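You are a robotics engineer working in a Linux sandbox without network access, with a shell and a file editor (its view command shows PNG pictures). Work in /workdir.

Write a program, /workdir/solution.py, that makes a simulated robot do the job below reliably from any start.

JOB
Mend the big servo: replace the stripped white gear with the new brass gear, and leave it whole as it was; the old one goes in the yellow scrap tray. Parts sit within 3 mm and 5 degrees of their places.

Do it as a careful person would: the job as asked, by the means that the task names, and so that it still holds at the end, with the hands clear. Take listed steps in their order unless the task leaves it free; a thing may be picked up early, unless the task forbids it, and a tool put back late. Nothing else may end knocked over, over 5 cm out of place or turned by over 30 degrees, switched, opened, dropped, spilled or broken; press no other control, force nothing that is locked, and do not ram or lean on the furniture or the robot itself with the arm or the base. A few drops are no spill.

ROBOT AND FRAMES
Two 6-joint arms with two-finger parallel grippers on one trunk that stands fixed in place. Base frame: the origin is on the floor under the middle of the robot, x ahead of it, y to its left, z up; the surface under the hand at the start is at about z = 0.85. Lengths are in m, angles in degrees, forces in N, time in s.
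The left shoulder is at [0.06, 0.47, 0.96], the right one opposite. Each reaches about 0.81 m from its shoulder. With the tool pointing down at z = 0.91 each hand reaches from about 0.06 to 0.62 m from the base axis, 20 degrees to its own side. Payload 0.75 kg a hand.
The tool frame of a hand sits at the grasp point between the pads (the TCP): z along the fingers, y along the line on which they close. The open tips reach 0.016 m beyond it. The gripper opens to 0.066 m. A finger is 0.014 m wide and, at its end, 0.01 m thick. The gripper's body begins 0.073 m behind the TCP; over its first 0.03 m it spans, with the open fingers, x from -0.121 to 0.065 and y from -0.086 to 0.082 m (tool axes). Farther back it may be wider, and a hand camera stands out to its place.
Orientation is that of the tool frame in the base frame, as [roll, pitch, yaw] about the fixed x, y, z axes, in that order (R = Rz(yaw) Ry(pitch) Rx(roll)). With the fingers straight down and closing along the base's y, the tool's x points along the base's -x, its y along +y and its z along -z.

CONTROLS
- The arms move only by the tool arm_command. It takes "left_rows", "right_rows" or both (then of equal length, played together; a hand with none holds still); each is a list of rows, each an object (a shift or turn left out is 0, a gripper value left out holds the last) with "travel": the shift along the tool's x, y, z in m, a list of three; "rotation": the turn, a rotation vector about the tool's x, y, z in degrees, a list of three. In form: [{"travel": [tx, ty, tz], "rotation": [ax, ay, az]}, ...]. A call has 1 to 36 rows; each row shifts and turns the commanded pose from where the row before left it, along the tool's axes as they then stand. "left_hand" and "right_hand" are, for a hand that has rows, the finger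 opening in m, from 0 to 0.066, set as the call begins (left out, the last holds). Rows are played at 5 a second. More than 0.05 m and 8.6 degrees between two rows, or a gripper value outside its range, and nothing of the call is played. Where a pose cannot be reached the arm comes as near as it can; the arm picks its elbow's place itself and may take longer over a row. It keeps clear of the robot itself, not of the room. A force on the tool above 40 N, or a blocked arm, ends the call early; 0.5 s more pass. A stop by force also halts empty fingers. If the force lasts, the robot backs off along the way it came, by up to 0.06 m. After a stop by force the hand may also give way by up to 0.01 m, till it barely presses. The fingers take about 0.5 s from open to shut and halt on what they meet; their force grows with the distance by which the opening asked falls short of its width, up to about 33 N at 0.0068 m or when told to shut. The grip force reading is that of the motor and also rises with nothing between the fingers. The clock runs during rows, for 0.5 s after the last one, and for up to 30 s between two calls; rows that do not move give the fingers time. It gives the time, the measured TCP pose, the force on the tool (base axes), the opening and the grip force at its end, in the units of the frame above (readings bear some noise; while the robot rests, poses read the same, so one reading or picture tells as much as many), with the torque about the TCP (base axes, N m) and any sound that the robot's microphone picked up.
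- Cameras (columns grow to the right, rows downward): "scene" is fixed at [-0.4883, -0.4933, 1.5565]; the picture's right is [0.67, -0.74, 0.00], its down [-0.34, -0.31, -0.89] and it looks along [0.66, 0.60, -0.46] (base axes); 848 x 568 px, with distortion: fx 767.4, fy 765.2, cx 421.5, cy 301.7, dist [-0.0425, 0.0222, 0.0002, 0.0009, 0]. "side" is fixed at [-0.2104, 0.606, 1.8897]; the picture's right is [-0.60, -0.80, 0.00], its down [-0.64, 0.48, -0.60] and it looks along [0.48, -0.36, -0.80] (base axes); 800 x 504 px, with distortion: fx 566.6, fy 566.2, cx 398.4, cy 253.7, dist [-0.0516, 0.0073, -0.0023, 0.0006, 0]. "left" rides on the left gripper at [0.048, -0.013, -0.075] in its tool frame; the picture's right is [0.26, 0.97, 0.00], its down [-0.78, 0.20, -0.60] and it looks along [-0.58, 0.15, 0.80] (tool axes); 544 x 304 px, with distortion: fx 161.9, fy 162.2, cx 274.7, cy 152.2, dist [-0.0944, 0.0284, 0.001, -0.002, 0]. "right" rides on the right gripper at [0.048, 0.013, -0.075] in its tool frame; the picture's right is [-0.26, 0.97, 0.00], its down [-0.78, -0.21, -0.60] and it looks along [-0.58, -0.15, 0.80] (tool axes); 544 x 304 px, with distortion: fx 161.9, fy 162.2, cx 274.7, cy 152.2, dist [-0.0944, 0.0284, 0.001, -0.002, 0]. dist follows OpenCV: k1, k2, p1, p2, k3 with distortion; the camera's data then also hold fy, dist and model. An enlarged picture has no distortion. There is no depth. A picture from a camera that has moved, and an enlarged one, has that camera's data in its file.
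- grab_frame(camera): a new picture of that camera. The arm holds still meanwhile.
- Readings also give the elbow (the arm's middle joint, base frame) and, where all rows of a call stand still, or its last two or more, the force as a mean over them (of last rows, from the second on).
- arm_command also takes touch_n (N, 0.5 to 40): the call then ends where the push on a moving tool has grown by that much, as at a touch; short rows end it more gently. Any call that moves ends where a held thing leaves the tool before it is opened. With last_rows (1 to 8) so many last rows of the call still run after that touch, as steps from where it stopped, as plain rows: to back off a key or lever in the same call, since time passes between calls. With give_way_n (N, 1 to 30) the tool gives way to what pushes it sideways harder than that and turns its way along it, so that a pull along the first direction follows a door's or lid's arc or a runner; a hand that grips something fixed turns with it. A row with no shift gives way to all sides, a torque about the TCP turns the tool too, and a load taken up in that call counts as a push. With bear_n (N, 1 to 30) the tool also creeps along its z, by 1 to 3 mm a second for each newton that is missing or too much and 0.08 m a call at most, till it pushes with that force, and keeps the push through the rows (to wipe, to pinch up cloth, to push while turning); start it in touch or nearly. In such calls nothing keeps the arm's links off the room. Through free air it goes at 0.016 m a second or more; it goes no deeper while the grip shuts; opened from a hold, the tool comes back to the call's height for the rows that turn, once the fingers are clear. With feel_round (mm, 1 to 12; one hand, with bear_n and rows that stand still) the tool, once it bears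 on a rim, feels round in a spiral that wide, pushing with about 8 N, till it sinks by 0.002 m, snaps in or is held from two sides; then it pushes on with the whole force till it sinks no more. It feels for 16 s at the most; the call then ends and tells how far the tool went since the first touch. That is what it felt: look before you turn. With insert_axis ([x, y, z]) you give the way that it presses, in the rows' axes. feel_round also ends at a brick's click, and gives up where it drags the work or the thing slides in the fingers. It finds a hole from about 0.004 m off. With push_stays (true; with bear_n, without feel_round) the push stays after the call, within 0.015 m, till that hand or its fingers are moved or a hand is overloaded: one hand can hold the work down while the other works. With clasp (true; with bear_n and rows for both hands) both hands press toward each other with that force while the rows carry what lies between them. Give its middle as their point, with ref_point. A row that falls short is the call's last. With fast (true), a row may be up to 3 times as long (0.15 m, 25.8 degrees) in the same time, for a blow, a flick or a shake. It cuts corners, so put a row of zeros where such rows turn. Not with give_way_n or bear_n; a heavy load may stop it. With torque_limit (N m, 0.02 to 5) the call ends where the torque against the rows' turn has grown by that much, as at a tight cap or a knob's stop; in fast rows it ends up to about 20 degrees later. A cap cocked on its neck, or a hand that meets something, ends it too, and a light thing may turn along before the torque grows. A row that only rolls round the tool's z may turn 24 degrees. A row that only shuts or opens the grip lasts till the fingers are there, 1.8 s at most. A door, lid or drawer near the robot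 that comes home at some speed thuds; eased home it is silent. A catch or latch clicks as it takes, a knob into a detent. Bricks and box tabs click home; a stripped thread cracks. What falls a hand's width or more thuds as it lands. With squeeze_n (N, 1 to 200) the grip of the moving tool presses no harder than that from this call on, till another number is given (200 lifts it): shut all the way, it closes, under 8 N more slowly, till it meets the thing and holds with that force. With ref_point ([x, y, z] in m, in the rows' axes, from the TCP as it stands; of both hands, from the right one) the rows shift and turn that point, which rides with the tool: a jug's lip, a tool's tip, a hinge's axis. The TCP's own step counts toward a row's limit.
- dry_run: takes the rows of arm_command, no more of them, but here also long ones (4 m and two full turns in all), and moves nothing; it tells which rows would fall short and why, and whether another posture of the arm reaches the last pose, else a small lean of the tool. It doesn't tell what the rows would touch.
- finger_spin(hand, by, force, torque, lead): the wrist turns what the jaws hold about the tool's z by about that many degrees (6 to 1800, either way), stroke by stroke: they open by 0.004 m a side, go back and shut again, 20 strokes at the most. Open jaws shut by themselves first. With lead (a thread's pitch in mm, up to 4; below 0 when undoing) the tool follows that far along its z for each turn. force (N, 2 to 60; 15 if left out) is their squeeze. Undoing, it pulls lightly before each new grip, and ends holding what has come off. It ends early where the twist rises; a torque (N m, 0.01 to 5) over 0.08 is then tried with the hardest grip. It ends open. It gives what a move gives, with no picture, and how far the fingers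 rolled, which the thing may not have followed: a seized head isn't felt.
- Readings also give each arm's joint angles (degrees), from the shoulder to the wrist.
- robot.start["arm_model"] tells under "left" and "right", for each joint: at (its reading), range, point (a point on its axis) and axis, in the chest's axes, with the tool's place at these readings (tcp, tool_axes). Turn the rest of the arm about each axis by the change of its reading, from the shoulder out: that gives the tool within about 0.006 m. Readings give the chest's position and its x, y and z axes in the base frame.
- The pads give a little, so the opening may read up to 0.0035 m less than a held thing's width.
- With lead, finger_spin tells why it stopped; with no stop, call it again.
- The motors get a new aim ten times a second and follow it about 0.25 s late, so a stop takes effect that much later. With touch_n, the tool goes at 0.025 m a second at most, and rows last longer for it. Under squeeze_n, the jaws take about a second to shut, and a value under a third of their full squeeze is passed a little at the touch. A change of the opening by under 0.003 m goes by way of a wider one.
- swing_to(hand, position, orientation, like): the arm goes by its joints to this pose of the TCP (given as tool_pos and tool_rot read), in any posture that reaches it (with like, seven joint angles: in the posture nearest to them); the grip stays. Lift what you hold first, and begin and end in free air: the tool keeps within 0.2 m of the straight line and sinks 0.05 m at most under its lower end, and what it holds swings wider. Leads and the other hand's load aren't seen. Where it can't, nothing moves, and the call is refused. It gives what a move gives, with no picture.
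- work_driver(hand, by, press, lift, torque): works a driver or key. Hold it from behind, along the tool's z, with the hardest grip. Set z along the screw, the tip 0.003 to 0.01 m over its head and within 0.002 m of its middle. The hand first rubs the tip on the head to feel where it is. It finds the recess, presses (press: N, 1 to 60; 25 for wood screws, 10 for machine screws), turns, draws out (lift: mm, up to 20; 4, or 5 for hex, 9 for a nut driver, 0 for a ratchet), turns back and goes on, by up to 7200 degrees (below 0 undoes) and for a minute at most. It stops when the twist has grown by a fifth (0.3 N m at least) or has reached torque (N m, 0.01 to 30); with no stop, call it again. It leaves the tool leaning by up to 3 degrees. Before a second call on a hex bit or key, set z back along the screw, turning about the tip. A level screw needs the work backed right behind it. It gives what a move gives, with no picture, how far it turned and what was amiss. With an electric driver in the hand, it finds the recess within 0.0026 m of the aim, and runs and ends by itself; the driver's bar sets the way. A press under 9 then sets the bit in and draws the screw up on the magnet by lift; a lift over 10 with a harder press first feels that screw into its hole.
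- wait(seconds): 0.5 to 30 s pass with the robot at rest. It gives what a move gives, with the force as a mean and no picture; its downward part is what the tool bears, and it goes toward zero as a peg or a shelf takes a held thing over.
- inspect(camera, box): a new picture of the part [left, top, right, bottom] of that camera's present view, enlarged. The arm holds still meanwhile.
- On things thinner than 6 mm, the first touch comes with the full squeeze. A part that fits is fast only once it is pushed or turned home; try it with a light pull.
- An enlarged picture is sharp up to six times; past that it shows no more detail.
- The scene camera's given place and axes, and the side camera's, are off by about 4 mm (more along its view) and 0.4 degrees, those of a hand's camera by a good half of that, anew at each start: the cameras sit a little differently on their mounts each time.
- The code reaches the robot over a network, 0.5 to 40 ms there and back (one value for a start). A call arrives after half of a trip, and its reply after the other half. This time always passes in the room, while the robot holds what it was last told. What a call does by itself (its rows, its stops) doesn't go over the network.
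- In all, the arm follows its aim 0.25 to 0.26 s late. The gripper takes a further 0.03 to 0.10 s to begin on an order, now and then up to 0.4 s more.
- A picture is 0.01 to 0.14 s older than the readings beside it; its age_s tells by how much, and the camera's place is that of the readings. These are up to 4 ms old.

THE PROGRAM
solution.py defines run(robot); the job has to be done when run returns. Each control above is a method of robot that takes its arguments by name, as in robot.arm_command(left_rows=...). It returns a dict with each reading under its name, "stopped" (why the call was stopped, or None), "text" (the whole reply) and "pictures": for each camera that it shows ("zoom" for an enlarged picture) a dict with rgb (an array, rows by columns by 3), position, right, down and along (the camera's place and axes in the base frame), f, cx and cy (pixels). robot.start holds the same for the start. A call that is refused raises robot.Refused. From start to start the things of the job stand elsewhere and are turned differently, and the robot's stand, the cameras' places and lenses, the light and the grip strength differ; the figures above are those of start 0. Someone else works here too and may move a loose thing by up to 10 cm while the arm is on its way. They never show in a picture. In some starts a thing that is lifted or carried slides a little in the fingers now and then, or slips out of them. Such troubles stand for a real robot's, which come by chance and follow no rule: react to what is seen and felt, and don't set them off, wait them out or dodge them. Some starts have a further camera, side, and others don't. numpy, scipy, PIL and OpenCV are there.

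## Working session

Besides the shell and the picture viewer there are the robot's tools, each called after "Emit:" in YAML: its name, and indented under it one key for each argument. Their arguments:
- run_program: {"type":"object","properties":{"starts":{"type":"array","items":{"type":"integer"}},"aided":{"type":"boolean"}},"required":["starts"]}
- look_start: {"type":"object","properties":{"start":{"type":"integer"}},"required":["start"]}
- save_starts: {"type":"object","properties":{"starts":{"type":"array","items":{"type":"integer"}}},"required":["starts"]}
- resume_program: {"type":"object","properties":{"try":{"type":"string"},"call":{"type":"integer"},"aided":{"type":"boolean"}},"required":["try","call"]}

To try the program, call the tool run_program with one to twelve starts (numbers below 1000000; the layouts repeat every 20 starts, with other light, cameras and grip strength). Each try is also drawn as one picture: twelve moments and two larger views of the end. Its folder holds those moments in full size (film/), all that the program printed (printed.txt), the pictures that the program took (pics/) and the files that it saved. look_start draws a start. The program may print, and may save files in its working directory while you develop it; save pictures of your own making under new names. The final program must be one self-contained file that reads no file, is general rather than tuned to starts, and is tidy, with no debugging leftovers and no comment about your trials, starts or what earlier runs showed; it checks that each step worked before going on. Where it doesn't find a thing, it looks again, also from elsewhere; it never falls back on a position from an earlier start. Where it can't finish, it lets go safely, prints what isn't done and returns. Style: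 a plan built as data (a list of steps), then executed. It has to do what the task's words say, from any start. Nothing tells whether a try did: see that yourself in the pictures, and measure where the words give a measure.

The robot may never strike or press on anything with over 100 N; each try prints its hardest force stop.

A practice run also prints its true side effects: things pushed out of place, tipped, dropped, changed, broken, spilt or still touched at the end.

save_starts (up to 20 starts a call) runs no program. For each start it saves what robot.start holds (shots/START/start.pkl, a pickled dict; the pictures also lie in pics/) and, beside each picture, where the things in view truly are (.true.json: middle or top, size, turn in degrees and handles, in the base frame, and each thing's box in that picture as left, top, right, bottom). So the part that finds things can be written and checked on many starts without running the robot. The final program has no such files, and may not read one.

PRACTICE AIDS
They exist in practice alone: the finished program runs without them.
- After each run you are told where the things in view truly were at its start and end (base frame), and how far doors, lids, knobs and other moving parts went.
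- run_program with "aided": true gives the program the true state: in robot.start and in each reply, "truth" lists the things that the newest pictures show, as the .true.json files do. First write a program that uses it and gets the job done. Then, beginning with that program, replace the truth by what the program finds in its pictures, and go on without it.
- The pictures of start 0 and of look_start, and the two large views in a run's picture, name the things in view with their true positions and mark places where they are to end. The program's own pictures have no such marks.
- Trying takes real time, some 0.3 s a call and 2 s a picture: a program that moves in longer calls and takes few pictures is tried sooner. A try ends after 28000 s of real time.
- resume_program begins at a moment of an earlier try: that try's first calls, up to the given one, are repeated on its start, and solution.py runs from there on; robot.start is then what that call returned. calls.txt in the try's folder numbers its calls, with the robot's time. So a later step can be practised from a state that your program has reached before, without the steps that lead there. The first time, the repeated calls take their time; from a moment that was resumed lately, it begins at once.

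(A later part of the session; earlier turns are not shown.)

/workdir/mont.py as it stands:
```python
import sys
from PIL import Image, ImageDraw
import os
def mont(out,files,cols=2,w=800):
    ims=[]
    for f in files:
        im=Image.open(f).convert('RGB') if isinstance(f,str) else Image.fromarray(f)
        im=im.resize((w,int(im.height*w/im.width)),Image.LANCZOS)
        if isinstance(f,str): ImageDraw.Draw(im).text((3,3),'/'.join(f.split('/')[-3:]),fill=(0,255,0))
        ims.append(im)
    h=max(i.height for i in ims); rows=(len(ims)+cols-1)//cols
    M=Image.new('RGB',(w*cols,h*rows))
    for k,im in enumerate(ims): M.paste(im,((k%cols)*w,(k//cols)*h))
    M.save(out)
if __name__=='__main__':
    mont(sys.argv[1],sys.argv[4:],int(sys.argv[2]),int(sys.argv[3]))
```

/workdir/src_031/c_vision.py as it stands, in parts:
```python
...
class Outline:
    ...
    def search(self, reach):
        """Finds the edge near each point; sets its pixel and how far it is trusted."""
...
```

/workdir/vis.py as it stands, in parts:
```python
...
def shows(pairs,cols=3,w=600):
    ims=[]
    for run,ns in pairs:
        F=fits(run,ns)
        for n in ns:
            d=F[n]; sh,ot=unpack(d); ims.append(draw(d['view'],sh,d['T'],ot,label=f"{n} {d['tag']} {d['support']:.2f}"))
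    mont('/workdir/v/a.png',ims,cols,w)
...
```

```bash
cd /workdir && sed -n 453,680p runs/031_start171/log.txt | grep -v "^ *#" | sed -e 's/grip \[.*off/off/' -e 's/  */ /g' | cut -c1-150 | head -130
```

```text
 > put_on horn t=352
 > travel [ 0.3 -19.3 53.6] h-91 l10 t=352
 easiest 10 #6/12
 ~ miss [-0.7 -1.1 0.8] dz67 sag [-0.0 -0.8 0.0 0.0 -0.6 0.1] w [-1.0 -1.0 1.0 1.0 1.0 -1.0] F [15.1, -12.0, 0.0]
 @held horn w30.2 off [-1.2 -0.5 23.1] [ 0.1 0.0 0.0] F [15.1, -12.0, 0.0]
 ~ miss [ 1.1 -0.2 6.1] dz-8 sag [ 0.1 -0.4 0.1 -0.2 -0.5 0.0] w [-1.0 1.0 1.0 1.0 -1.0 -1.0] F [1.2, -2.3, 6.1]
 ~ miss [ 0.7 1.1 2.4] dz-6 sag [ 0.2 -0.1 -0.0 -0.1 -0.4 0.1] w [ 1.0 1.0 1.0 -1.0 0.3 -1.0] F [1.5, 0.4, 4.4]
 ~ miss [-1.7 0.3 -0.4] dz-2 sag [ 0.1 -0.1 -0.1 -0.1 -0.6 0.1] w [ 1.0 1.0 -0.0 1.0 0.8 -0.7] F [-13.6, 10.3, -3.6]
 ~ miss [-0.7 -0.6 -0.5] dz0 sag [ 0.1 -0.1 -0.1 -0.2 -0.6 0.1] w [-0.7 1.0 -0.1 0.2 -1.0 -0.7] F [-13.5, 8.3, -2.4]
 @held horn w30.2 off [ 0.0 -1.6 14.5] [ 0.0 0.1 -0.1] F [-13.5, 8.3, -2.4]
 > engage horn [ 0.0 0.0 0.0] t=360
 ~ miss [ 1.7 0.0 1.6] dz-4 sag [ 0.2 -0.0 -0.0 -0.3 -0.5 0.4] w [-1.0 0.6 1.0 0.2 -1.0 -0.9] F [2.6, -1.9, 5.5]
 ~ miss [-0.1 0.5 -0.0] dz-2 sag [ 0.2 -0.0 -0.1 -0.2 -0.5 0.1] w [ 1.0 0.8 1.0 -0.6 0.6 1.0] F [-3.4, 3.2, 1.3]
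 ~ miss [-0.3 0.4 -0.1] dz0 sag [ 0.2 -0.0 -0.1 -0.2 -0.6 0.0] w [ 1.0 0.8 1.0 -0.3 0.5 -1.0] F [-2.6, 1.7, 2.6]
 ~ miss [-1.3 -0.5 -1.7] dz0 sag [ 0.0 -0.1 -0.1 -0.0 -0.7 -0.1] w [ 1.0 0.8 1.0 -0.3 -0.3 -1.0] F [-5.8, 4.0, 2.1]
 ~ miss [ 0.0 -1.5 -1.7] dz2 sag [-0.0 -0.3 -0.1 -0.0 -0.5 0.0] w [-1.0 -1.0 1.0 1.0 -0.6 -1.0] F [11.3, -8.6, 2.0]
 ~ miss [-1.1 -0.4 -2.2] dz2 sag [-0.1 -0.4 -0.1 -0.0 -0.6 -0.1] w [-1.0 -1.0 1.0 1.0 1.0 -0.1] F [4.0, -3.2, -4.0]
 ~ miss [-0.7 0.1 -1.9] dz2 sag [-0.1 -0.5 -0.2 -0.2 -0.6 -0.1] w [-1.0 -1.0 0.8 1.0 1.0 -0.6] F [3.9, -3.9, -4.6]
 ~ miss [-0.5 0.6 -1.5] dz2 sag [-0.0 -0.6 -0.3 -0.2 -0.6 -0.1] w [ 1.0 -1.0 0.5 -1.0 1.0 -0.6] F [1.9, -0.8, -5.8]
 @held horn w30.2 off [ 0.2 -0.3 9.2] [ 0.2 0.2 0.0] F [1.9, -0.8, -5.8]
 ~ miss [ 2.0 -0.8 2.2] dz-2 sag [-0.0 -0.5 -0.1 -0.2 -0.5 -0.0] w [-0.7 -1.0 1.0 0.7 -1.0 -0.9] F [12.4, -8.7, 1.6]
 @held horn w30.2 off [ 2.7 -2.1 9.7] [-0.3 -0.5 -0.0] F [12.4, -8.7, 1.6]
 ~ miss [ 0.9 -0.2 1.5] dz-2 sag [ 0.0 -0.5 -0.0 -0.2 -0.5 0.0] w [-0.9 -1.0 1.0 0.8 0.2 -0.9] F [5.8, -4.0, -2.8]
 @held horn w30.2 off [ 1.7 -1.3 9.3] [-0.1 -0.3 -0.1] F [5.8, -4.0, -2.8]
 ~ miss [ 1.0 -0.2 2.1] dz-2 sag [ 0.0 -0.5 0.1 -0.2 -0.5 0.1] w [-1.0 -1.0 1.0 0.9 -0.2 -0.9] F [5.5, -3.1, -1.2]
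 @held horn w30.2 off [ 1.6 -1.2 9.5] [-0.1 -0.3 -0.1] F [5.5, -3.1, -1.2]
 ~ miss [ 0.1 0.3 0.9] dz-2 sag [ 0.1 -0.4 0.0 -0.2 -0.5 0.1] w [-1.0 -1.0 1.0 1.0 -0.6 -0.9] F [12.9, -9.5, 2.9]
 @held horn w30.2 off [ 0.9 -0.7 8.8] [-0.0 -0.2 -0.1] F [12.9, -9.5, 2.9]
 ~ miss [-0.2 0.4 1.8] dz-2 sag [ 0.1 -0.3 0.0 -0.2 -0.6 0.2] w [-1.0 -1.0 1.0 1.0 -1.0 -0.9] F [5.4, -3.1, -0.1]
 @held horn w30.2 off [ 0.9 -0.5 8.9] [-0.0 -0.2 -0.1] F [5.4, -3.1, -0.1]
 ~ miss [ 0.5 0.2 1.8] dz-2 sag [ 0.1 -0.1 -0.0 -0.2 -0.5 0.2] w [-1.0 -1.0 1.0 1.0 -1.0 -0.9] F [8.1, -5.1, 1.4]
 @held horn w30.2 off [ 1.5 -1.0 8.8] [-0.1 -0.4 -0.0] F [8.1, -5.1, 1.4]
 ~ miss [ 0.4 0.1 1.4] dz-2 sag [ 0.1 0.0 -0.1 -0.3 -0.3 0.3] w [-1.0 -1.0 1.0 1.0 -1.0 -0.9] F [8.0, -4.8, 2.3]
 @held horn w30.2 off [ 1.5 -0.9 8.8] [-0.1 -0.4 -0.0] F [8.0, -4.8, 2.3]
 > engage horn [ 0.0 0.0 0.0] t=380
 ~ miss [ 0.6 0.9 -0.1] dz2 sag [ 0.0 -0.5 -0.4 -0.2 -0.5 0.0] w [-1.0 -1.0 0.7 1.0 1.0 -0.9] F [-4.2, 1.5, -7.4]
 ~ miss [ 1.1 0.6 1.0] dz0 sag [ 0.1 -0.5 -0.3 -0.2 -0.5 0.1] w [ 1.0 -0.7 0.2 1.0 1.0 0.1] F [-4.4, 3.5, -6.3]
 ~ miss [ 0.2 -0.8 1.3] dz-1 sag [ 0.1 -0.4 -0.2 -0.2 -0.5 0.1] w [ 1.0 0.1 0.2 1.0 1.0 0.5] F [-4.0, 4.0, -3.7]
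 ~ miss [ 0.1 -0.3 1.3] dz-1 sag [ 0.0 -0.4 -0.2 -0.1 -0.5 0.0] w [-0.6 0.1 0.6 0.9 1.0 0.5] F [-4.4, 2.6, -2.8]
 ~ miss [-0.1 -0.6 1.4] dz-1 sag [ 0.0 -0.4 -0.1 -0.2 -0.6 0.0] w [-1.0 0.5 0.7 1.0 1.0 0.2] F [-6.9, 2.7, -1.2]
 ~ miss [ 1.2 -0.2 0.7] dz-1 sag [ 0.0 -0.3 -0.0 -0.2 -0.5 0.0] w [-1.0 0.5 0.9 -0.4 0.1 0.2] F [3.9, -3.7, 5.0]
 ~ miss [ 0.7 0.3 0.3] dz-1 sag [ 0.1 -0.3 -0.0 -0.2 -0.4 -0.0] w [-0.4 0.5 0.9 -0.4 1.0 0.2] F [-1.7, 0.5, -0.1]
 ~ miss [ 0.5 0.5 0.1] dz-0 sag [ 0.1 -0.3 -0.1 -0.2 -0.3 -0.1] w [ 1.0 0.5 0.9 -0.4 1.0 0.2] F [4.9, -3.6, 4.0]
 @held horn w30.2 off [ 1.3 -0.6 10.8] [ 0.0 -0.1 0.2] F [4.9, -3.6, 4.0]
 ~ miss [-0.7 -0.0 0.1] dz-0 sag [ 0.1 -0.2 -0.1 -0.2 -0.4 -0.1] w [ 1.0 -1.0 1.0 0.6 1.0 -0.6] F [3.4, -1.4, -2.9]
 ~ miss [-0.9 0.1 0.2] dz-0 sag [ 0.1 -0.2 -0.2 -0.2 -0.4 -0.0] w [ 0.5 -1.0 1.0 0.6 0.8 -0.6] F [2.6, -1.4, -2.0]
 ~ miss [-0.9 -0.0 0.2] dz-0 sag [ 0.0 -0.1 -0.2 -0.2 -0.5 -0.0] w [-0.1 -0.3 0.8 0.6 0.6 -0.6] F [2.8, -2.0, 1.2]
 ~ miss [ 0.0 -0.5 -0.2] dz-0 sag [ 0.0 -0.1 -0.3 -0.2 -0.4 0.1] w [-0.7 0.0 0.8 0.6 0.4 -0.6] F [2.5, -2.7, 3.2]
 ~ miss [ 0.4 0.3 0.0] dz0 sag [ 0.1 -0.1 -0.4 -0.3 -0.2 0.1] w [-1.0 0.0 0.6 0.6 1.0 0.1] F [-3.8, 1.0, -1.7]
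 ~ miss [ 0.5 0.4 0.1] dz-0 sag [ 0.1 -0.0 -0.4 -0.3 -0.1 0.1] w [ 1.0 0.4 -0.3 -0.4 1.0 0.1] F [-10.3, 8.6, -5.2]
 ~ miss [ 0.8 0.5 2.7] dz-0 sag [ 0.1 -0.0 -0.1 -0.1 -0.4 0.1] w [ 1.0 0.6 -0.4 -0.4 1.0 0.1] F [-10.8, 7.3, -2.1]
 ~ miss [ 1.1 -0.6 0.8] dz-3 sag [ 0.1 0.0 -0.0 0.0 -0.3 0.0] w [ 1.0 0.6 1.0 1.0 -1.0 0.1] F [0.3, 0.3, 3.9]
 ~ miss [ 0.3 -0.1 -0.2] dz-2 sag [ 0.1 0.0 -0.1 0.0 -0.2 0.1] w [-0.9 0.7 1.0 1.0 -1.0 -0.2] F [1.6, -1.1, 6.1]
 @held horn w30.2 off [ 0.9 -1.2 9.3] [ 0.1 -0.3 0.0] F [1.6, -1.1, 6.1]
 ~ miss [-0.4 -0.6 1.3] dz-2 sag [ 0.1 0.1 -0.1 -0.2 -0.2 0.2] w [-1.0 0.7 1.0 1.0 -1.0 -1.0] F [-1.8, -0.3, 3.6]
 @held horn w30.2 off [ 0.3 -1.8 8.6] [-0.3 0.1 -0.0] F [-1.8, -0.3, 3.6]
 ~ miss [ 0.1 0.1 1.2] dz-2 sag [ 0.1 0.2 -0.1 -0.3 -0.2 0.3] w [-1.0 0.1 1.0 -1.0 -1.0 -1.0] F [-1.1, 0.8, 3.6]
 @held horn w30.2 off [ 0.8 -1.0 7.9] [-0.1 -0.0 -0.1] F [-1.1, 0.8, 3.6]
 ~ miss [ 0.4 0.1 1.4] dz-2 sag [ 0.2 0.2 -0.0 -0.3 -0.3 0.4] w [-1.0 -0.4 1.0 -1.0 -1.0 -1.0] F [4.3, -2.7, 4.5]
 @held horn w30.2 off [ 1.3 -0.8 7.6] [-0.0 -0.2 -0.1] F [4.3, -2.7, 4.5]
 ~ miss [ 0.5 0.3 1.5] dz-2 sag [ 0.2 0.3 0.1 -0.3 -0.4 0.5] w [-1.0 -0.7 1.0 0.0 -1.0 -1.0] F [4.0, -2.2, 3.1]
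 @held horn w30.2 off [ 1.2 -0.7 7.2] [ 0.0 -0.2 -0.1] F [4.0, -2.2, 3.1]
 ~ miss [ 0.4 0.4 1.6] dz-2 sag [ 0.2 0.3 0.1 -0.3 -0.4 0.3] w [-1.0 -0.8 1.0 0.9 -1.0 -1.0] F [7.9, -4.6, 7.2]
 @held horn w30.2 off [ 1.0 -0.6 7.0] [ 0.1 -0.1 0.3] F [7.9, -4.6, 7.2]
 > engage horn [ 0.0 0.0 0.0] t=407
 ~ miss [-0.3 -0.1 1.1] dz4 sag [ 0.0 0.1 0.0 0.0 -0.4 0.0] w [-1.0 -1.0 -1.0 1.0 1.0 -1.0] F [-5.6, 3.5, -8.2]
 @held horn w30.2 off [ 1.6 -1.4 12.2] [ 0.1 -0.1 -0.1] F [-5.6, 3.5, -8.2]
 ~ miss [-0.5 -0.5 -1.5] dz-2 sag [ 0.1 0.1 -0.2 -0.2 -0.2 0.2] w [-1.0 -1.0 1.0 1.0 -1.0 -1.0] F [3.7, -2.9, -1.8]
 ~ miss [ 0.4 1.1 1.3] dz1 sag [ 0.1 0.1 -0.1 0.0 -0.4 -0.2] w [-0.6 -1.0 -1.0 -1.0 1.0 0.6] F [-4.9, 5.0, -6.7]
 ~ miss [ 0.9 -1.0 1.9] dz-1 sag [ 0.1 0.1 0.1 -0.0 -0.4 -0.1] w [ 0.4 0.2 -0.3 1.0 -1.0 -1.0] F [-2.5, 2.9, 1.5]
 ~ miss [-0.0 -0.5 -0.4] dz-2 sag [ 0.1 0.1 0.0 -0.1 -0.2 0.0] w [ 0.4 0.2 1.0 0.2 -1.0 -0.9] F [4.5, -3.1, 4.7]
 ~ miss [-0.8 0.2 -0.6] dz0 sag [ 0.1 0.2 -0.1 -0.2 -0.2 0.2] w [ 0.4 0.2 0.2 -0.3 1.0 -0.1] F [-3.4, 1.7, 0.7]
 ~ miss [-1.1 1.2 -0.4] dz1 sag [ 0.1 0.2 -0.2 -0.2 -0.4 0.1] w [ 0.7 0.2 -0.5 -1.0 1.0 0.8] F [-10.8, 7.5, -4.2]
 ~ miss [ 1.6 -0.8 1.8] dz0 sag [ 0.1 0.2 0.1 -0.2 -0.4 0.0] w [ 0.8 0.3 -0.8 -1.0 -1.0 0.5] F [-9.1, 7.3, -0.5]
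 ~ miss [ 0.6 0.4 -1.9] dz-2 sag [ 0.1 0.1 -0.0 0.0 -0.2 -0.1] w [ 0.9 0.1 1.0 -1.0 -1.0 0.5] F [5.9, -3.4, 4.4]
 ~ miss [ 0.1 0.0 0.5] dz-2 sag [ 0.2 0.2 -0.1 -0.1 -0.2 -0.1] w [-0.7 0.4 1.0 1.0 -1.0 -1.0] F [1.5, -0.5, 7.7]
 @held horn w30.2 off [ 1.2 -1.2 7.4] [-0.2 -0.0 0.1] F [1.5, -0.5, 7.7]
 ~ miss [-0.5 -0.0 1.3] dz-2 sag [ 0.2 0.3 -0.1 -0.2 -0.2 -0.0] w [-0.9 0.4 1.0 0.3 -1.0 -1.0] F [-1.2, -0.2, 7.4]
 @held horn w30.2 off [ 1.0 -1.1 7.3] [-0.1 0.0 0.1] F [-1.2, -0.2, 7.4]
 ~ miss [-0.6 0.1 1.3] dz-2 sag [ 0.2 0.3 -0.1 -0.3 -0.3 0.1] w [-1.0 0.4 1.0 0.3 -1.0 -1.0] F [-0.1, 0.3, 8.9]
 @held horn w30.2 off [ 0.9 -0.9 6.9] [-0.0 0.0 -0.2] F [-0.1, 0.3, 8.9]
 ~ miss [-0.9 0.3 1.3] dz-2 sag [ 0.2 0.4 -0.1 -0.3 -0.4 0.2] w [-1.0 0.4 1.0 0.3 -1.0 -1.0] F [-0.7, 1.2, 8.1]
 @held horn w30.2 off [ 0.8 -0.7 6.6] [ 0.1 0.0 -0.3] F [-0.7, 1.2, 8.1]
 > engage horn [-0.0 0.0 0.0] t=424
 ~ miss [-0.7 1.0 -4.2] dz4 sag [ 0.2 -0.1 -0.1 -0.1 -0.3 -0.1] w [-1.0 -1.0 1.0 0.3 1.0 1.0] F [2.4, -1.8, -5.6]
 ~ miss [-0.9 0.5 -2.8] dz4 sag [ 0.2 -0.4 -0.1 -0.1 -0.6 -0.2] w [ 1.0 -1.0 -0.4 -1.0 0.3 0.6] F [1.1, 0.4, -5.8]
 ~ miss [ 2.1 -1.3 -1.1] dz3 sag [ 0.1 -0.6 0.1 0.0 -0.4 -0.2] w [ 1.0 -1.0 -0.3 -1.0 -1.0 0.6] F [9.7, -6.7, -2.6]
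 ~ miss [-0.8 -0.6 -1.9] dz1 sag [ 0.1 -0.8 0.2 -0.0 -0.6 -0.2] w [-1.0 -1.0 1.0 1.0 1.0 0.6] F [14.2, -10.9, -0.5]
 ~ miss [ 0.4 -1.1 -2.6] dz2 sag [ 0.1 -1.0 0.2 -0.1 -0.3 -0.2] w [-1.0 -1.0 1.0 0.6 -1.0 0.6] F [17.4, -11.9, 0.3]
 push 11.4
 ~ miss [-2.0 1.2 -1.8] dz3 sag [ 0.1 -1.0 -0.0 -0.1 -0.5 -0.2] w [-1.0 -1.0 0.4 -0.3 1.0 0.6] F [2.0, -2.0, -7.7]
 push 13.2
 ~ miss [ 1.4 -0.6 2.0] dz2 sag [ 0.1 -0.9 0.1 -0.1 -0.4 -0.3] w [-1.0 -1.0 -1.0 -0.3 -1.0 0.6] F [0.7, -0.9, -5.8]
 push 11.2
 ~ miss [ 0.0 0.1 -0.2] dz-2 sag [ 0.1 -0.8 -0.0 -0.0 -0.3 -0.3] w [-1.0 -0.6 1.0 0.1 -1.0 0.6] F [14.9, -9.6, 0.4]
 push 11.3
 @held horn w30.2 off [ 0.1 -0.7 10.3] [ 0.0 -0.2 0.1] F [14.9, -9.6, 0.4]
 ~ miss [ 0.1 0.3 -0.9] dz0 sag [ 0.1 -0.8 -0.1 -0.1 -0.1 -0.2] w [-1.0 -0.9 1.0 1.0 -0.3 -0.4] F [13.0, -8.5, -2.7]
 ~ miss [-0.5 -0.2 2.1] dz-2 sag [ 0.1 -0.7 -0.1 -0.1 -0.1 -0.1] w [ 0.1 1.0 1.0 1.0 -0.9 -0.4] F [-4.3, 3.4, -2.1]
 @held horn w30.2 off [-0.9 -1.2 10.1] [-0.1 -0.1 -0.3] F [-4.3, 3.4, -2.1]
 ~ miss [-0.1 -0.1 1.6] dz-2 sag [ 0.1 -0.6 -0.2 -0.2 -0.1 -0.0] w [-1.0 1.0 1.0 1.0 -1.0 -0.1] F [2.0, -1.4, 3.4]
 @held horn w30.2 off [ 0.1 -1.3 10.1] [-0.1 -0.3 0.0] F [2.0, -1.4, 3.4]
 ~ miss [-0.7 0.1 1.5] dz-2 sag [ 0.1 -0.4 -0.2 -0.2 -0.1 -0.0] w [-1.0 1.0 1.0 1.0 -1.0 -0.4] F [-6.9, 3.5, -0.9]
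 @held horn w30.2 off [-0.7 -0.6 9.7] [ 0.0 -0.1 -0.0] F [-6.9, 3.5, -0.9]
 > engage horn [ 0.0 0.0 0.0] t=439
 ~ miss [-2.3 1.1 -1.0] dz1 sag [ 0.1 -0.8 -0.3 -0.1 -0.3 0.0] w [-1.0 1.0 1.0 1.0 1.0 -0.8] F [-3.1, 1.2, -2.0]
 ~ miss [ 1.4 -0.7 2.4] dz1 sag [ 0.1 -0.7 -0.2 -0.2 -0.3 0.2] w [-1.0 1.0 -1.0 -0.8 -1.0 1.0] F [-8.9, 6.4, -3.3]
 ~ miss [ 0.9 -0.1 0.9] dz-2 sag [ 0.1 -0.7 -0.1 -0.0 -0.2 0.1] w [ 1.0 1.0 1.0 -0.9 -1.0 1.0] F [6.3, -2.6, 3.2]
 ~ miss [ 0.2 0.5 0.7] dz-1 sag [ 0.1 -0.6 -0.1 0.2 -0.2 -0.0] w [-1.0 1.0 1.0 1.0 -0.1 -0.5] F [2.8, -1.3, 1.4]
 ~ miss [-1.3 -0.2 -0.2] dz-1 sag [ 0.1 -0.5 -0.2 -0.1 -0.2 0.0] w [-1.0 1.0 1.0 1.0 -0.1 -0.8] F [5.3, -5.4, 4.1]
 ~ miss [ 0.5 0.1 1.0] dz0 sag [ 0.2 -0.5 -0.2 -0.1 -0.2 0.1] w [ 0.6 1.0 -1.0 -1.0 -0.1 -0.8] F [-10.4, 7.2, -4.3]
 ~ miss [ 0.6 -1.0 2.3] dz-1 sag [ 0.1 -0.4 -0.0 0.0 -0.2 0.0] w [ 1.0 1.0 -1.0 -1.0 -0.1 -0.0] F [-6.2, 5.7, -3.0]
 ~ miss [-1.6 0.6 -0.8] dz-2 sag [ 0.1 -0.4 -0.2 -0.2 -0.3 0.2] w [-1.0 1.0 1.0 1.0 -0.1 -0.3] F [4.5, -4.2, 5.2]
 @held horn w30.2 off [-1.1 0.7 9.9] [ 0.0 0.4 -0.1] F [4.5, -4.2, 5.2]
 ~ miss [-0.6 2.3 -1.5] dz1 sag [ 0.2 -0.4 -0.4 -0.0 -0.3 -0.0] w [-1.0 -0.1 1.0 -1.0 -1.0 -0.3] F [-3.0, 2.7, -2.5]
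 ~ miss [ 1.3 -1.2 2.5] dz2 sag [ 0.2 -0.3 -0.2 -0.2 -0.3 -0.1] w [ 1.0 0.1 -1.0 1.0 -1.0 -1.0] F [-5.5, 4.7, -4.6]
 ~ miss [-0.5 -0.6 -0.5] dz-2 sag [ 0.2 -0.3 -0.4 -0.2 -0.0 0.1] w [ 1.0 0.3 1.0 -1.0 -1.0 -1.0] F [8.5, -4.7, 3.8]
 ~ miss [-0.3 0.1 1.3] dz1 sag [ 0.2 -0.2 -0.3 -0.2 -0.1 0.2] w [-0.9 0.7 -1.0 -1.0 1.0 0.7] F [-11.2, 7.0, -5.1]
 ~ miss [ 0.3 0.2 2.3] dz-2 sag [ 0.1 -0.1 -0.2 -0.1 -0.2 0.1] w [-1.0 1.0 -0.4 -0.6 -0.9 0.8] F [-5.5, 3.3, 1.2]
 @held horn w30.2 off [ 1.1 -0.3 12.4] [ 0.2 -0.3 0.0] F [-5.5, 3.3, 1.2]
 ~ miss [-0.1 -0.7 1.6] dz-2 sag [ 0.1 -0.1 -0.1 -0.1 -0.3 0.1] w [-1.0 -0.6 1.0 1.0 -1.0 -1.0] F [9.1, -6.3, 2.5]
 @held horn w30.2 off [ 0.3 -1.0 11.9] [-0.0 -0.0 0.0] F [9.1, -6.3, 2.5]
 ~ miss [-0.6 -0.5 1.6] dz-2 sag [ 0.1 0.0 -0.1 -0.2 -0.4 0.1] w [-1.0 -0.9 1.0 1.0 -1.0 -1.0] F [7.4, -5.6, 1.7]
 @held horn w30.2 off [ 0.0 -0.7 11.7] [-0.0 -0.0 0.1] F [7.4, -5.6, 1.7]
 ~ miss [-0.8 -0.3 1.7] dz-2 sag [ 0.1 0.1 -0.1 -0.3 -0.5 0.0] w [-1.0 -0.9 1.0 1.0 -1.0 -1.0] F [6.7, -4.9, 2.0]
 @held horn w30.2 off [-0.0 -0.6 11.7] [ 0.0 -0.0 0.1] F [6.7, -4.9, 2.0]
 ~ miss [-0.1 -0.0 1.5] dz-2 sag [ 0.1 0.2 -0.0 -0.3 -0.6 0.0] w [-1.0 -0.9 1.0 1.0 -1.0 -1.0] F [1.6, -1.9, 0.8]
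 @held horn w30.2 off [ 0.5 -0.1 11.6] [-0.0 -0.0 0.0] F [1.6, -1.9, 0.8]
 > engage horn [ 0.0 -0.0 0.0] t=460
 ~ miss [-1.3 0.3 0.7] dz-1 sag [ 0.2 -0.0 -0.5 -0.3 -0.1 0.3] w [ 1.0 -0.1 1.0 1.0 -1.0 -1.0] F [1.8, -0.4, 0.7]
```

```bash
cd /workdir && cat > eng.py <<'E'
import glob,re,sys,numpy as np
from collections import Counter
C=Counter()
for d in sorted(sum([glob.glob(f'runs/{r}_*') for r in sys.argv[1:]],[])):
    try: L=open(d+'/log.txt').read().split('\n')
    except OSError: continue
    cur=None;rows=[]
    for l in L:
        s=l.strip()
        if s.startswith('>') or s.startswith('TROUBLE'):
            if cur and rows:
                ok=s.startswith('> press_home'); C[cur,ok]+=1
                if not ok: print(d[5:],cur,' '.join(f'({r[0]:.1f},{r[1]:.1f},{r[2]:.1f} F{r[3]:.0f})' for r in rows[-4:]))
            cur=s.split()[2] if s.startswith('> engage') else None; rows=[]
        m=re.search(r'off \[(.*?)\].* F \[(.*?)\]',s)
        if cur and m and s.startswith('@held'): rows.append([*map(float,m[1].split()),float(m[2].split(',')[2])])
print(C)
E
python3 eng.py 026 027 028 030 031
```

```text
026_start109 cover (0.1,-0.0,11.2 F-1) (0.1,-0.2,12.2 F-5) (0.5,-0.4,12.6 F1) (0.4,-1.0,12.2 F5)
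027_start103 brass (-0.0,0.4,17.4 F-0) (-0.2,0.1,17.7 F-4) (0.5,-0.2,18.0 F-3) (0.5,-0.7,17.9 F0)
027_start103 brass (-0.1,0.9,21.4 F-0) (-0.1,0.7,21.3 F-3) (-0.1,0.1,21.5 F0) (0.1,-0.4,21.3 F5)
027_start115 brass (-0.2,-0.4,15.9 F-4) (0.5,-0.1,16.7 F-3) (0.0,-0.5,16.6 F4) (-0.4,0.5,16.2 F-5)
027_start115 brass (-1.5,2.2,16.8 F4) (-0.0,-0.6,17.5 F-3) (0.6,-0.7,18.6 F-2) (0.7,-1.0,18.8 F2)
027_start115 brass (-0.5,-0.1,16.0 F1) (0.2,-0.4,19.2 F-4) (0.6,-0.4,22.1 F-5) (0.4,-0.3,22.3 F3)
027_start117 horn (-0.2,0.1,10.9 F-2) (-0.1,0.3,11.1 F-7) (0.2,0.2,11.7 F-4) (0.3,0.0,11.9 F1)
027_start118 brass (-1.2,0.3,18.4 F6) (-0.9,0.2,18.1 F2) (-0.8,0.2,18.1 F6) (-0.5,0.1,17.8 F4)
027_start133 brass (-0.4,-0.4,16.8 F0) (-0.3,-0.1,16.9 F-1) (-0.0,-0.2,16.7 F-1) (0.5,-0.5,16.7 F5)
027_start133 horn (-0.1,0.8,6.5 F-6) (0.5,-0.2,6.4 F11) (0.1,-0.4,6.2 F5) (0.1,-0.4,6.1 F11)
028_start133 cover (0.3,-0.3,14.4 F2) (-0.1,-0.8,13.9 F5) (-0.9,0.9,15.2 F-6) (0.0,-0.9,18.9 F-6)
030_start145 cover (2.4,-1.0,14.1 F2) (3.2,-1.0,14.8 F5) (1.9,-0.1,14.6 F1) (1.4,-0.8,14.6 F1)
030_start145 cover (2.2,-0.9,14.1 F2) (0.8,-0.1,14.0 F1) (0.9,0.2,14.0 F-1) (1.1,-0.1,13.8 F2)
030_start145 cover (1.1,-0.3,13.9 F2) (1.2,-0.4,13.8 F2) (1.8,-0.9,14.0 F6) (2.1,-0.8,14.0 F1)
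030_start147 cover (-0.7,-0.1,12.9 F-8) (-0.1,1.9,15.0 F-2) (1.4,2.2,15.1 F-0) (0.8,1.2,14.7 F-1)
030_start147 cover (0.2,1.2,14.1 F8) (0.2,1.0,14.1 F6) (0.8,0.2,14.2 F7) (-0.1,0.5,14.3 F-2)
030_start147 horn (1.0,1.4,8.4 F6) (0.6,1.4,8.2 F2) (0.0,0.6,8.0 F-4) (0.2,-0.3,8.2 F1)
030_start147 horn (0.6,1.3,8.3 F2) (-0.7,1.2,8.3 F-1) (-0.4,1.4,8.5 F-3) (-0.2,1.3,8.7 F-0)
031_start160 cover (-0.5,0.1,11.3 F4) (-0.3,-0.0,11.4 F-1) (0.4,0.1,11.4 F2) (0.6,0.1,11.2 F0)
031_start162 brass (1.0,-2.7,19.2 F2) (1.1,-2.6,19.1 F4) (1.2,-2.7,19.0 F6) (1.3,-2.3,19.1 F4)
031_start165 horn (-1.1,-0.2,8.8 F6) (0.2,-0.8,8.9 F0) (0.1,0.7,8.7 F-1) (-0.6,1.0,8.4 F-4)
031_start165 horn (-0.2,0.4,10.4 F-2) (-1.5,0.6,10.1 F4) (-0.8,0.1,10.1 F0) (-0.3,0.2,10.0 F0)
031_start165 horn (-0.9,1.0,9.1 F-5) (1.1,-0.5,9.4 F3) (0.9,-0.4,9.1 F1) (0.9,-0.3,8.9 F1)
031_start165 horn (-1.9,0.1,9.9 F5) (-1.7,0.0,10.0 F-3) (-1.3,0.1,10.1 F-4) (-1.1,-0.2,10.3 F-1)
031_start165 horn (-0.9,1.2,6.8 F0) (-0.9,1.1,6.6 F3) (-0.9,0.9,6.5 F5) (-0.5,0.7,6.2 F6)
031_start166 brass (-0.1,0.6,21.3 F-1) (-1.0,-0.3,21.0 F4) (-1.3,-0.4,20.7 F1) (-1.3,-0.4,20.6 F2)
031_start166 horn (-0.8,0.8,6.8 F6) (-0.6,0.7,6.6 F4) (-0.5,0.5,6.4 F5) (-0.4,0.3,6.4 F4)
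031_start167 cover (1.2,1.9,14.5 F-1) (0.8,2.7,14.5 F-2) (1.4,2.2,14.6 F-1) (1.9,1.5,14.4 F2)
031_start169 brass (-0.7,0.2,18.8 F5) (-1.2,-1.1,18.7 F-3) (-0.8,-1.3,18.8 F-2) (-0.6,-1.4,18.9 F-0)
031_start170 cover (0.8,-0.9,14.2 F6) (1.0,-1.7,13.0 F9) (0.9,-1.6,13.0 F8) (0.9,-1.5,13.0 F5)
031_start171 horn (0.9,-0.7,8.8 F3) (0.9,-0.5,8.9 F-0) (1.5,-1.0,8.8 F1) (1.5,-0.9,8.8 F2)
031_start171 horn (0.8,-1.0,7.9 F4) (1.3,-0.8,7.6 F4) (1.2,-0.7,7.2 F3) (1.0,-0.6,7.0 F7)
031_start171 horn (1.2,-1.2,7.4 F8) (1.0,-1.1,7.3 F7) (0.9,-0.9,6.9 F9) (0.8,-0.7,6.6 F8)
031_start171 horn (0.1,-0.7,10.3 F0) (-0.9,-1.2,10.1 F-2) (0.1,-1.3,10.1 F3) (-0.7,-0.6,9.7 F-1)
031_start171 horn (0.3,-1.0,11.9 F2) (0.0,-0.7,11.7 F2) (-0.0,-0.6,11.7 F2) (0.5,-0.1,11.6 F1)
031_start171 horn (1.4,-0.6,8.2 F-0) (1.2,-1.5,7.9 F2) (1.0,-1.6,7.8 F3) (0.8,-1.5,7.4 F4)
031_start171 horn (0.5,-0.6,9.6 F0) (1.9,-1.5,11.7 F0) (2.0,-1.5,11.7 F1) (1.8,-1.3,11.5 F3)
031_start171 horn (1.0,-1.6,10.4 F-5) (2.5,-2.3,10.2 F4) (2.1,-1.5,9.9 F-0) (1.8,-1.2,9.8 F2)
031_start171 horn (0.7,-0.9,8.0 F4) (1.2,-1.2,7.6 F6) (1.1,-1.1,7.4 F2) (1.0,-1.1,7.2 F5)
031_start171 horn (-1.0,-0.5,8.6 F2) (-0.5,-0.9,8.7 F3) (-0.3,-0.8,8.7 F2) (0.6,-1.5,8.7 F4)
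Counter({('brass', True): 50, ('cover', True): 44, ('horn', True): 43, ('horn', False): 20, ('cover', False): 10, ('brass', False): 10})
```

```bash
cd /workdir && sed -n 322,350p runs/031_start171/log.txt | sed -e 's/  */ /g' | cut -c1-170; grep -n -A2 "> travel" runs/031_start169/log.txt | grep -B1 "easiest [1-9][0-9][0-9]" | cut -c1-150
```

```text
 > lift cover t=274
 ~ miss [-0.6 0.2 -9.3] dz35 sag [ 0.2 -0.8 0.2 -0.2 -0.5 0.2] w [ 1.0 -1.0 -1.0 -1.0 1.0 1.0] F [-0.9, 0.3, -8.1]
 #83 cover 0.95 n417 h30 d [ 0.7 -0.9 0.4] [ 0.3 -0.0 0.0] at [ 27.3 -132.8 -22.6] [ 0.0 -0.3 0.8]
 @held cover w37.2 grip [ 1.4 -0.1 0.6] [-0.0 0.2 0.1] off [ 27.3 -132.8 -22.6] [ 0.0 -0.3 0.8] F [-0.9, 0.3, -8.1]
 > put_on cover t=276
 > travel [ 0.1 11.6 59.7] h-90 l10 t=276
 easiest 26 #6/12
 ~ miss [ 0.4 -1.4 -0.5] dz71 sag [ 0.1 -1.0 0.4 -0.2 -0.6 0.0] w [-1.0 -1.0 1.0 1.0 -1.0 -1.0] F [17.6, -10.7, 1.6]
 #84 servo 0.97 n182 h0 d [ 1.0 -6.7 -0.9] [-2.3 -1.2 0.9] 
 #85 cover 0.88 n393 h-32 d [-0.1 -1.4 -2.2] [-3.9 -0.0 -0.1] at [ 1.2 26.1 47.3] [-1.5 1.3 -0.8]
 @held cover w37.1 grip [ 1.1 -0.1 -0.7] [-0.0 -3.7 0.0] off [ 1.2 26.1 47.3] [-1.5 1.3 -0.8] F [17.6, -10.7, 1.6]
 ~ miss [ 0.0 1.7 5.6] dz-3 sag [ 0.2 -0.5 0.3 -0.2 -0.6 0.2] w [ 1.0 1.0 -1.0 -1.0 -1.0 1.0] F [-12.5, 10.6, -3.0]
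 ~ miss [ 0.8 -0.6 4.0] dz-6 sag [ 0.2 -0.2 0.3 -0.2 -0.3 0.3] w [ 1.0 1.0 -1.0 -1.0 -1.0 1.0] F [-6.6, 6.7, 1.6]
 ~ miss [-0.4 0.1 0.4] dz-4 sag [ 0.2 -0.2 0.4 -0.1 -0.5 0.2] w [ 1.0 1.0 -1.0 -1.0 1.0 1.0] F [-9.9, 7.8, -3.5]
 #86 servo 0.76 n103 h0 d [-0.7 2.1 -0.0] [ 0.0 0.0 -0.0] 
 #87 servo 0.74 n101 h0 d [-0.7 2.1 -0.0] [ 0.0 0.0 -0.0] 
 TROUBLE the servo was not made out
 > lift cover t=285
 ~ miss [-0.3 -0.2 -2.0] dz11 sag [ 0.1 -0.3 0.3 0.0 -0.4 0.1] w [ 1.0 -1.0 -1.0 -1.0 1.0 1.0] F [-2.9, 2.5, -6.9]
 > put_on cover t=287
 > travel [ 0.1 12.2 60.9] h-90 l6 t=287
 easiest 2 #0/6
 ~ miss [ 0.5 -1.3 -5.3] dz-5 sag [ 0.1 -0.8 0.4 -0.1 -0.5 0.0] w [-1.0 -1.0 1.0 1.0 -1.0 -1.0] F [15.5, -10.9, 2.0]
 #88 servo 0.97 n166 h0 d [-0.6 0.9 -0.3] [ 0.1 0.1 0.1] 
 #89 cover 0.90 n396 h-22 d [-0.2 -0.8 -1.6] [-2.8 -0.0 0.0] at [ 0.6 21.6 41.6] [-2.6 0.5 0.1]
 @held cover w37.1 grip [ 0.9 -0.1 -1.5] [-0.0 -6.5 0.0] off [ 0.6 21.6 41.6] [-2.6 0.5 0.1] F [15.5, -10.9, 2.0]
 ~ miss [-0.7 1.0 4.0] dz2 sag [ 0.1 -0.4 0.2 -0.1 -0.4 -0.0] w [ 1.0 1.0 -1.0 -1.0 1.0 1.0] F [-12.9, 11.2, -4.7]
 ~ miss [ 0.1 -0.5 1.5] dz-4 sag [ 0.1 -0.3 0.3 -0.1 -0.4 -0.0] w [ 1.0 1.0 -1.0 -1.0 1.0 0.9] F [-13.8, 10.1, -5.4]
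 #90 servo 0.86 n119 h0 d [-0.6 1.3 -0.9] [ 0.0 0.0 -0.0] 
48:   > travel [  0.0 -19.9  78.6] h-90 l10 0.0465 t=20
49-    easiest 347 #3/6
--
364:   > travel [  0.1  13.3  61.5] h-90 l11 t=273
365-    easiest 108 #4/12
```

```bash
cd /workdir && sed -n 350,372p runs/031_start171/log.txt | grep -v "~" | sed -e 's/  */ /g' | cut -c1-170; python3 -c "
from vis import *
shows([('031_start171',[83,84,85,86,89,91])],3,620)"
```

```text
 #90 servo 0.86 n119 h0 d [-0.6 1.3 -0.9] [ 0.0 0.0 -0.0] 
 #91 cover 0.92 n398 h-2 d [ 0.1 -0.0 0.1] [-0.0 0.0 -0.0] at [ 1.7 -2.9 46.7] [-0.1 -0.2 -0.1]
 @held cover w37.1 grip [ 0.9 -0.1 -1.5] [ 0.0 -6.5 0.0] off [ 1.7 -2.9 46.7] [-0.1 -0.2 -0.1] F [-13.8, 10.1, -5.4]
 #92 servo 0.97 n136 h0 d [ 0.5 0.0 0.2] [ 0.0 0.0 0.0] 
 #93 cover 0.92 n397 h2 d [-0.0 0.1 -0.2] [ 0.0 0.0 0.0] at [-0.5 -0.4 22.1] [-0.1 -0.2 -0.2]
 @held cover w37.1 grip [ 0.9 -0.1 -1.4] [ 0.0 -6.5 0.0] off [-0.5 -0.4 22.1] [-0.1 -0.2 -0.2] F [1.0, -2.7, 6.9]
 > engage cover [ 0.0 0.0 0.0] t=294
 #94 servo 0.81 n102 h0 d [ 0.0 -0.1 0.9] [ 0.0 0.0 -0.0] 
 #95 cover 0.94 n412 h4 d [ 0.2 0.0 0.1] [-0.0 -0.1 -0.0] at [ 0.8 -0.7 13.7] [ 0.1 0.0 -0.1]
 @held cover w37.1 grip [ 0.9 -0.1 -1.5] [-0.0 -6.5 0.0] off [ 0.8 -0.7 13.7] [ 0.1 0.0 -0.1] F [1.2, -0.4, -4.9]
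 #96 servo 0.97 n103 h0 d [ 0.1 0.1 0.2] [ 0.0 0.0 0.0] 
```

View /workdir/v/a.png

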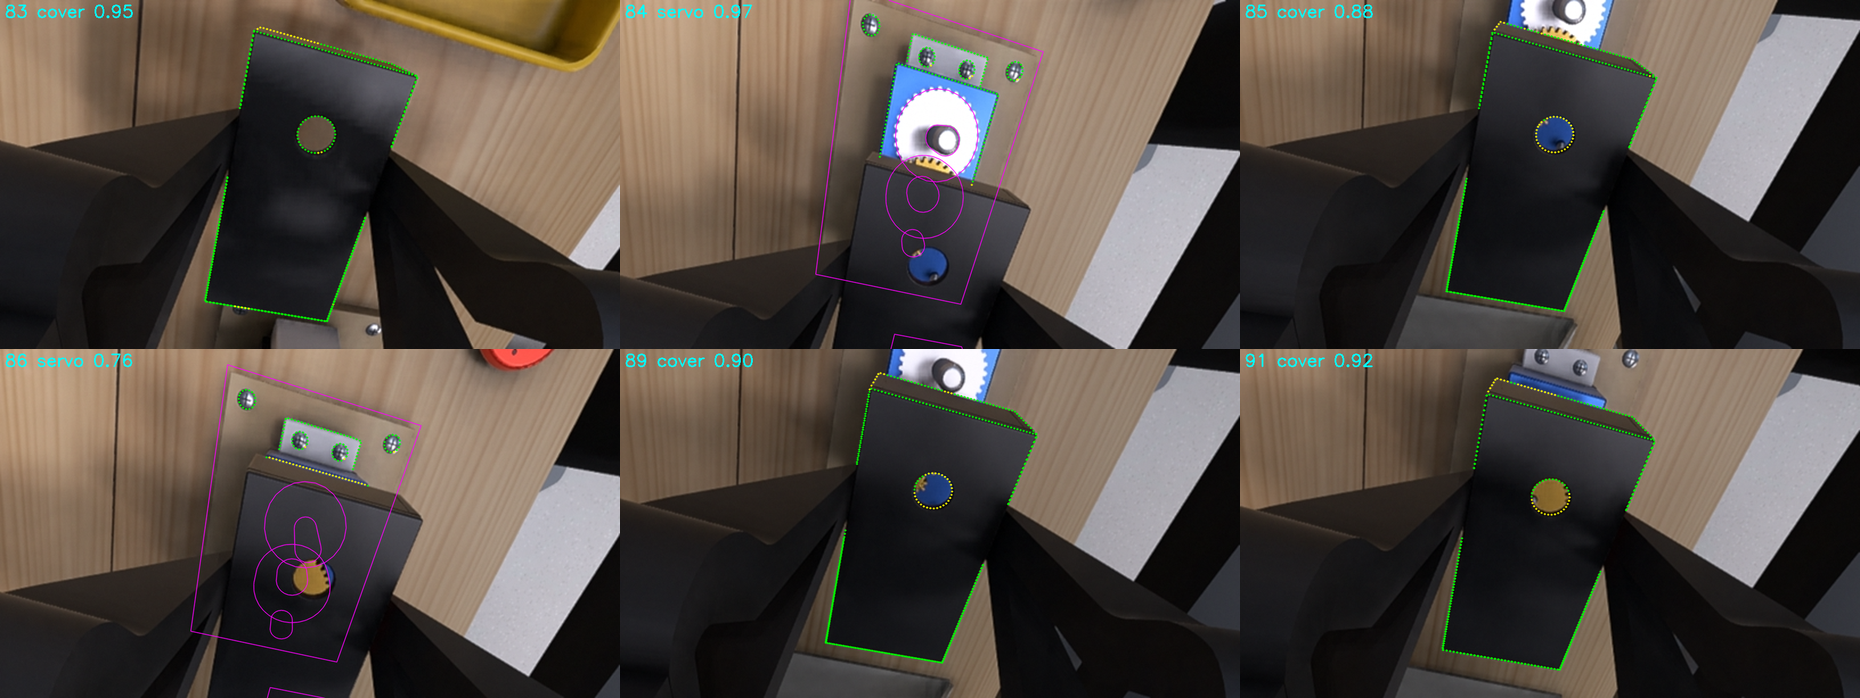

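```bash
cd /workdir && cat > snap.py <<'E'
import glob,re,sys
for d in sorted(sum([glob.glob(f'runs/{r}_*') for r in sys.argv[1:]],[])):
    try: L=open(d+'/log.txt').read().split('\n')
    except OSError: continue
    out=[];cur=None
    for l in L:
        s=l.strip()
        if s.startswith('> put_on'): pre=''
        if s.startswith('> press_home'): cur=s.split()[2]; n=0; h='';F=0
        elif s.startswith('HEARD'):
            if cur: h+=s[13:20]
            else: pre=s[13:20]
        elif cur and s.startswith('~'): n+=1; F=max(F,float(s.split(',')[-1][:-1]))
        elif cur and (s.startswith('>') or s.startswith('TROUBLE')): out.append(f'{cur}:{n}:{pre}/{h}:F{F:.0f}'); cur=None
    print(d[5:],*out)
E
python3 snap.py 028 030 031; grep -h "brass" runs/031_start160/log.txt | sed -e 's/  */ /g' | cut -c1-140 | grep -v "^ *@" | head -40
```

```text
028_start102 brass:6:/:F12 cover:3:/snap:F8 horn:2:/snap:F12
028_start103 brass:7:/:F12 cover:3:/snap:F13 horn:3:/snap:F10
028_start109 brass:6:/:F7 cover:3:/snap:F6 horn:1:/snap:F12
028_start115 brass:7:/:F11 cover:3:/snap:F10 horn:3:/snap:F14
028_start117 brass:7:/:F12 cover:2:/snap:F8 horn:2:/snap:F15
028_start133 brass:6:/:F9 brass:6:/:F7 cover:3:/snap:F11 horn:5:snap/:F19
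030_start144 brass:6:/:F12 cover:4:/snap:F14 horn:1:/snap:F12
030_start145 brass:5:/:F9 cover:2:/snap:F12
030_start146 brass:6:/:F13 cover:3:/snap:F10 horn:1:/snap:F14
030_start147 brass:7:/:F8 cover:1:/snap:F7 horn:1:/snap:F6
030_start148
030_start150 brass:7:/:F14 cover:3:/snap:F8 horn:1:/snap:F6
031_start160 brass:6:/:F8 cover:3:/snap:F7 horn:1:/snap:F5
031_start161 brass:6:/:F7 cover:4:/snap:F12 horn:1:/snap:F5
031_start162 brass:7:/:F11 cover:2:/snap:F8 horn:2:/snap:F12
031_start163 brass:6:/:F10 cover:2:/snap:F9 horn:1:/snap:F11
031_start164 brass:7:/:F15 cover:3:/snap:F8 horn:1:/snap:F7
031_start165 brass:6:/:F13 cover:4:/snap:F10 horn:1:/snap:F13
031_start166 brass:7:/:F10 cover:3:/snap:F8 horn:1:/snap:F11
031_start167 brass:7:/:F13 cover:1:/snap:F13 horn:1:/snap:F6
031_start168 brass:7:/:F15 cover:3:/snap:F8 horn:2:/snap:F11
031_start169 brass:7:/:F13 cover:1:/snap:F6 horn:1:/snap:F12
031_start170 brass:5:/:F15 cover:4:/snap:F18 horn:1:/snap:F6
031_start171 brass:6:/:F10 cover:4:/snap:F16 horn:3:/snap:F9
 TRUE new brass gear [-72.0 42.0 -42.0] yaw -12.0 tilt 0
 > find brass gear t=22
 > recognise brass gear t=22
 #12 brass 0.92 n165 h14 d [ 0.1 0.1 -1.9] [ 0.0 -0.6 5.5] at [-71.6 43.5 -51.9] [ 0.0 -0.6 5.6]
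 > shift brass gear servo t=146
 > take brass gear t=146
 > choose_grip brass gear t=146
 #40 brass 0.93 n299 h24 d [-1.6 -0.7 0.6] [-0.1 1.3 0.2] at [-72.8 42.3 -49.3] [-0.3 0.8 17.8]
 > choose_grip brass gear t=155
 #41 brass 0.95 n359 h28 d [ 1.3 0.8 0.1] [ 0.1 -0.1 0.2] at [-71.8 43.5 -49.8] [-0.2 0.7 18.0]
 #42 brass 0.91 n362 h22 d [ 0.6 0.1 0.5] [-0.1 -0.0 -0.0] at [-71.2 43.8 -49.4] [-0.3 0.6 17.9]
 #43 brass 0.87 n288 h22 d [-0.6 0.3 -0.1] [-0.2 0.9 0.3] at [-71.9 43.9 -50.0] [-0.6 1.4 18.2]
 > lift brass gear t=170
 #44 brass 0.93 n302 h22 d [-0.2 -0.5 0.2] [ 0.3 0.2 -0.0] at [-71.8 42.9 -15.5] [-0.2 1.8 18.1]
 > put_on brass gear t=172
 #46 brass 0.95 n329 h30 d [ 0.2 0.1 0.2] [ 0.2 0.0 -0.0] at [-0.7 3.9 50.4] [ 0.5 -0.7 0.1]
 #48 brass 0.91 n313 h30 d [ 0.0 -0.1 0.0] [-0.0 -0.0 0.0] at [ 0.5 4.9 25.8] [ 0.1 -0.2 0.2]
 #50 brass 0.89 n306 h30 d [-0.1 0.1 -0.2] [ 0.0 0.1 -0.0] at [ 0.1 4.5 23.3] [-0.1 0.0 -0.0]
 > engage brass gear [ 0.0 0.0 0.0] t=183
 #52 brass 0.94 n321 h30 d [ 0.1 -0.1 0.0] [ 0.0 -0.0 0.0] at [ 0.1 -0.2 22.1] [ 0.4 -0.1 0.3]
 #54 brass 0.85 n295 h30 d [ 0.0 0.1 -0.1] [-0.1 -0.0 0.0] at [-0.8 0.9 20.1] [-0.1 -0.1 0.0]
 #56 brass 0.87 n303 h30 d [-0.0 -0.0 -0.2] [-0.2 -0.2 0.0] at [-0.7 0.9 18.2] [-0.2 -0.2 0.0]
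 #58 brass 0.88 n307 h30 d [ 0.1 -0.1 -0.0] [-0.2 -0.3 0.1] at [ 0.4 0.5 15.7] [-0.3 -0.3 0.2]
 #60 brass 0.87 n307 h30 d [ 0.1 -0.0 -0.0] [ 0.1 0.1 -0.1] at [ 0.4 0.4 14.3] [-0.0 -0.0 0.1]
 > press_home brass gear t=207
 #62 brass 0.86 n259 h17 d [ 0.4 1.4 0.0] [-0.4 -0.9 -4.3] at [ 0.6 0.4 0.3] [-0.2 -0.9 -4.3]
 > let_go brass gear askew t=214
 TRUE new brass gear [ 0.0 1.0 8.0] yaw -22.0 tilt 0
 #64 brass 0.85 n280 h13 d [-0.1 0.1 -0.1] [-0.5 0.7 -0.0] at [ 0.5 0.5 0.2] [-0.7 -0.2 -4.3]
```

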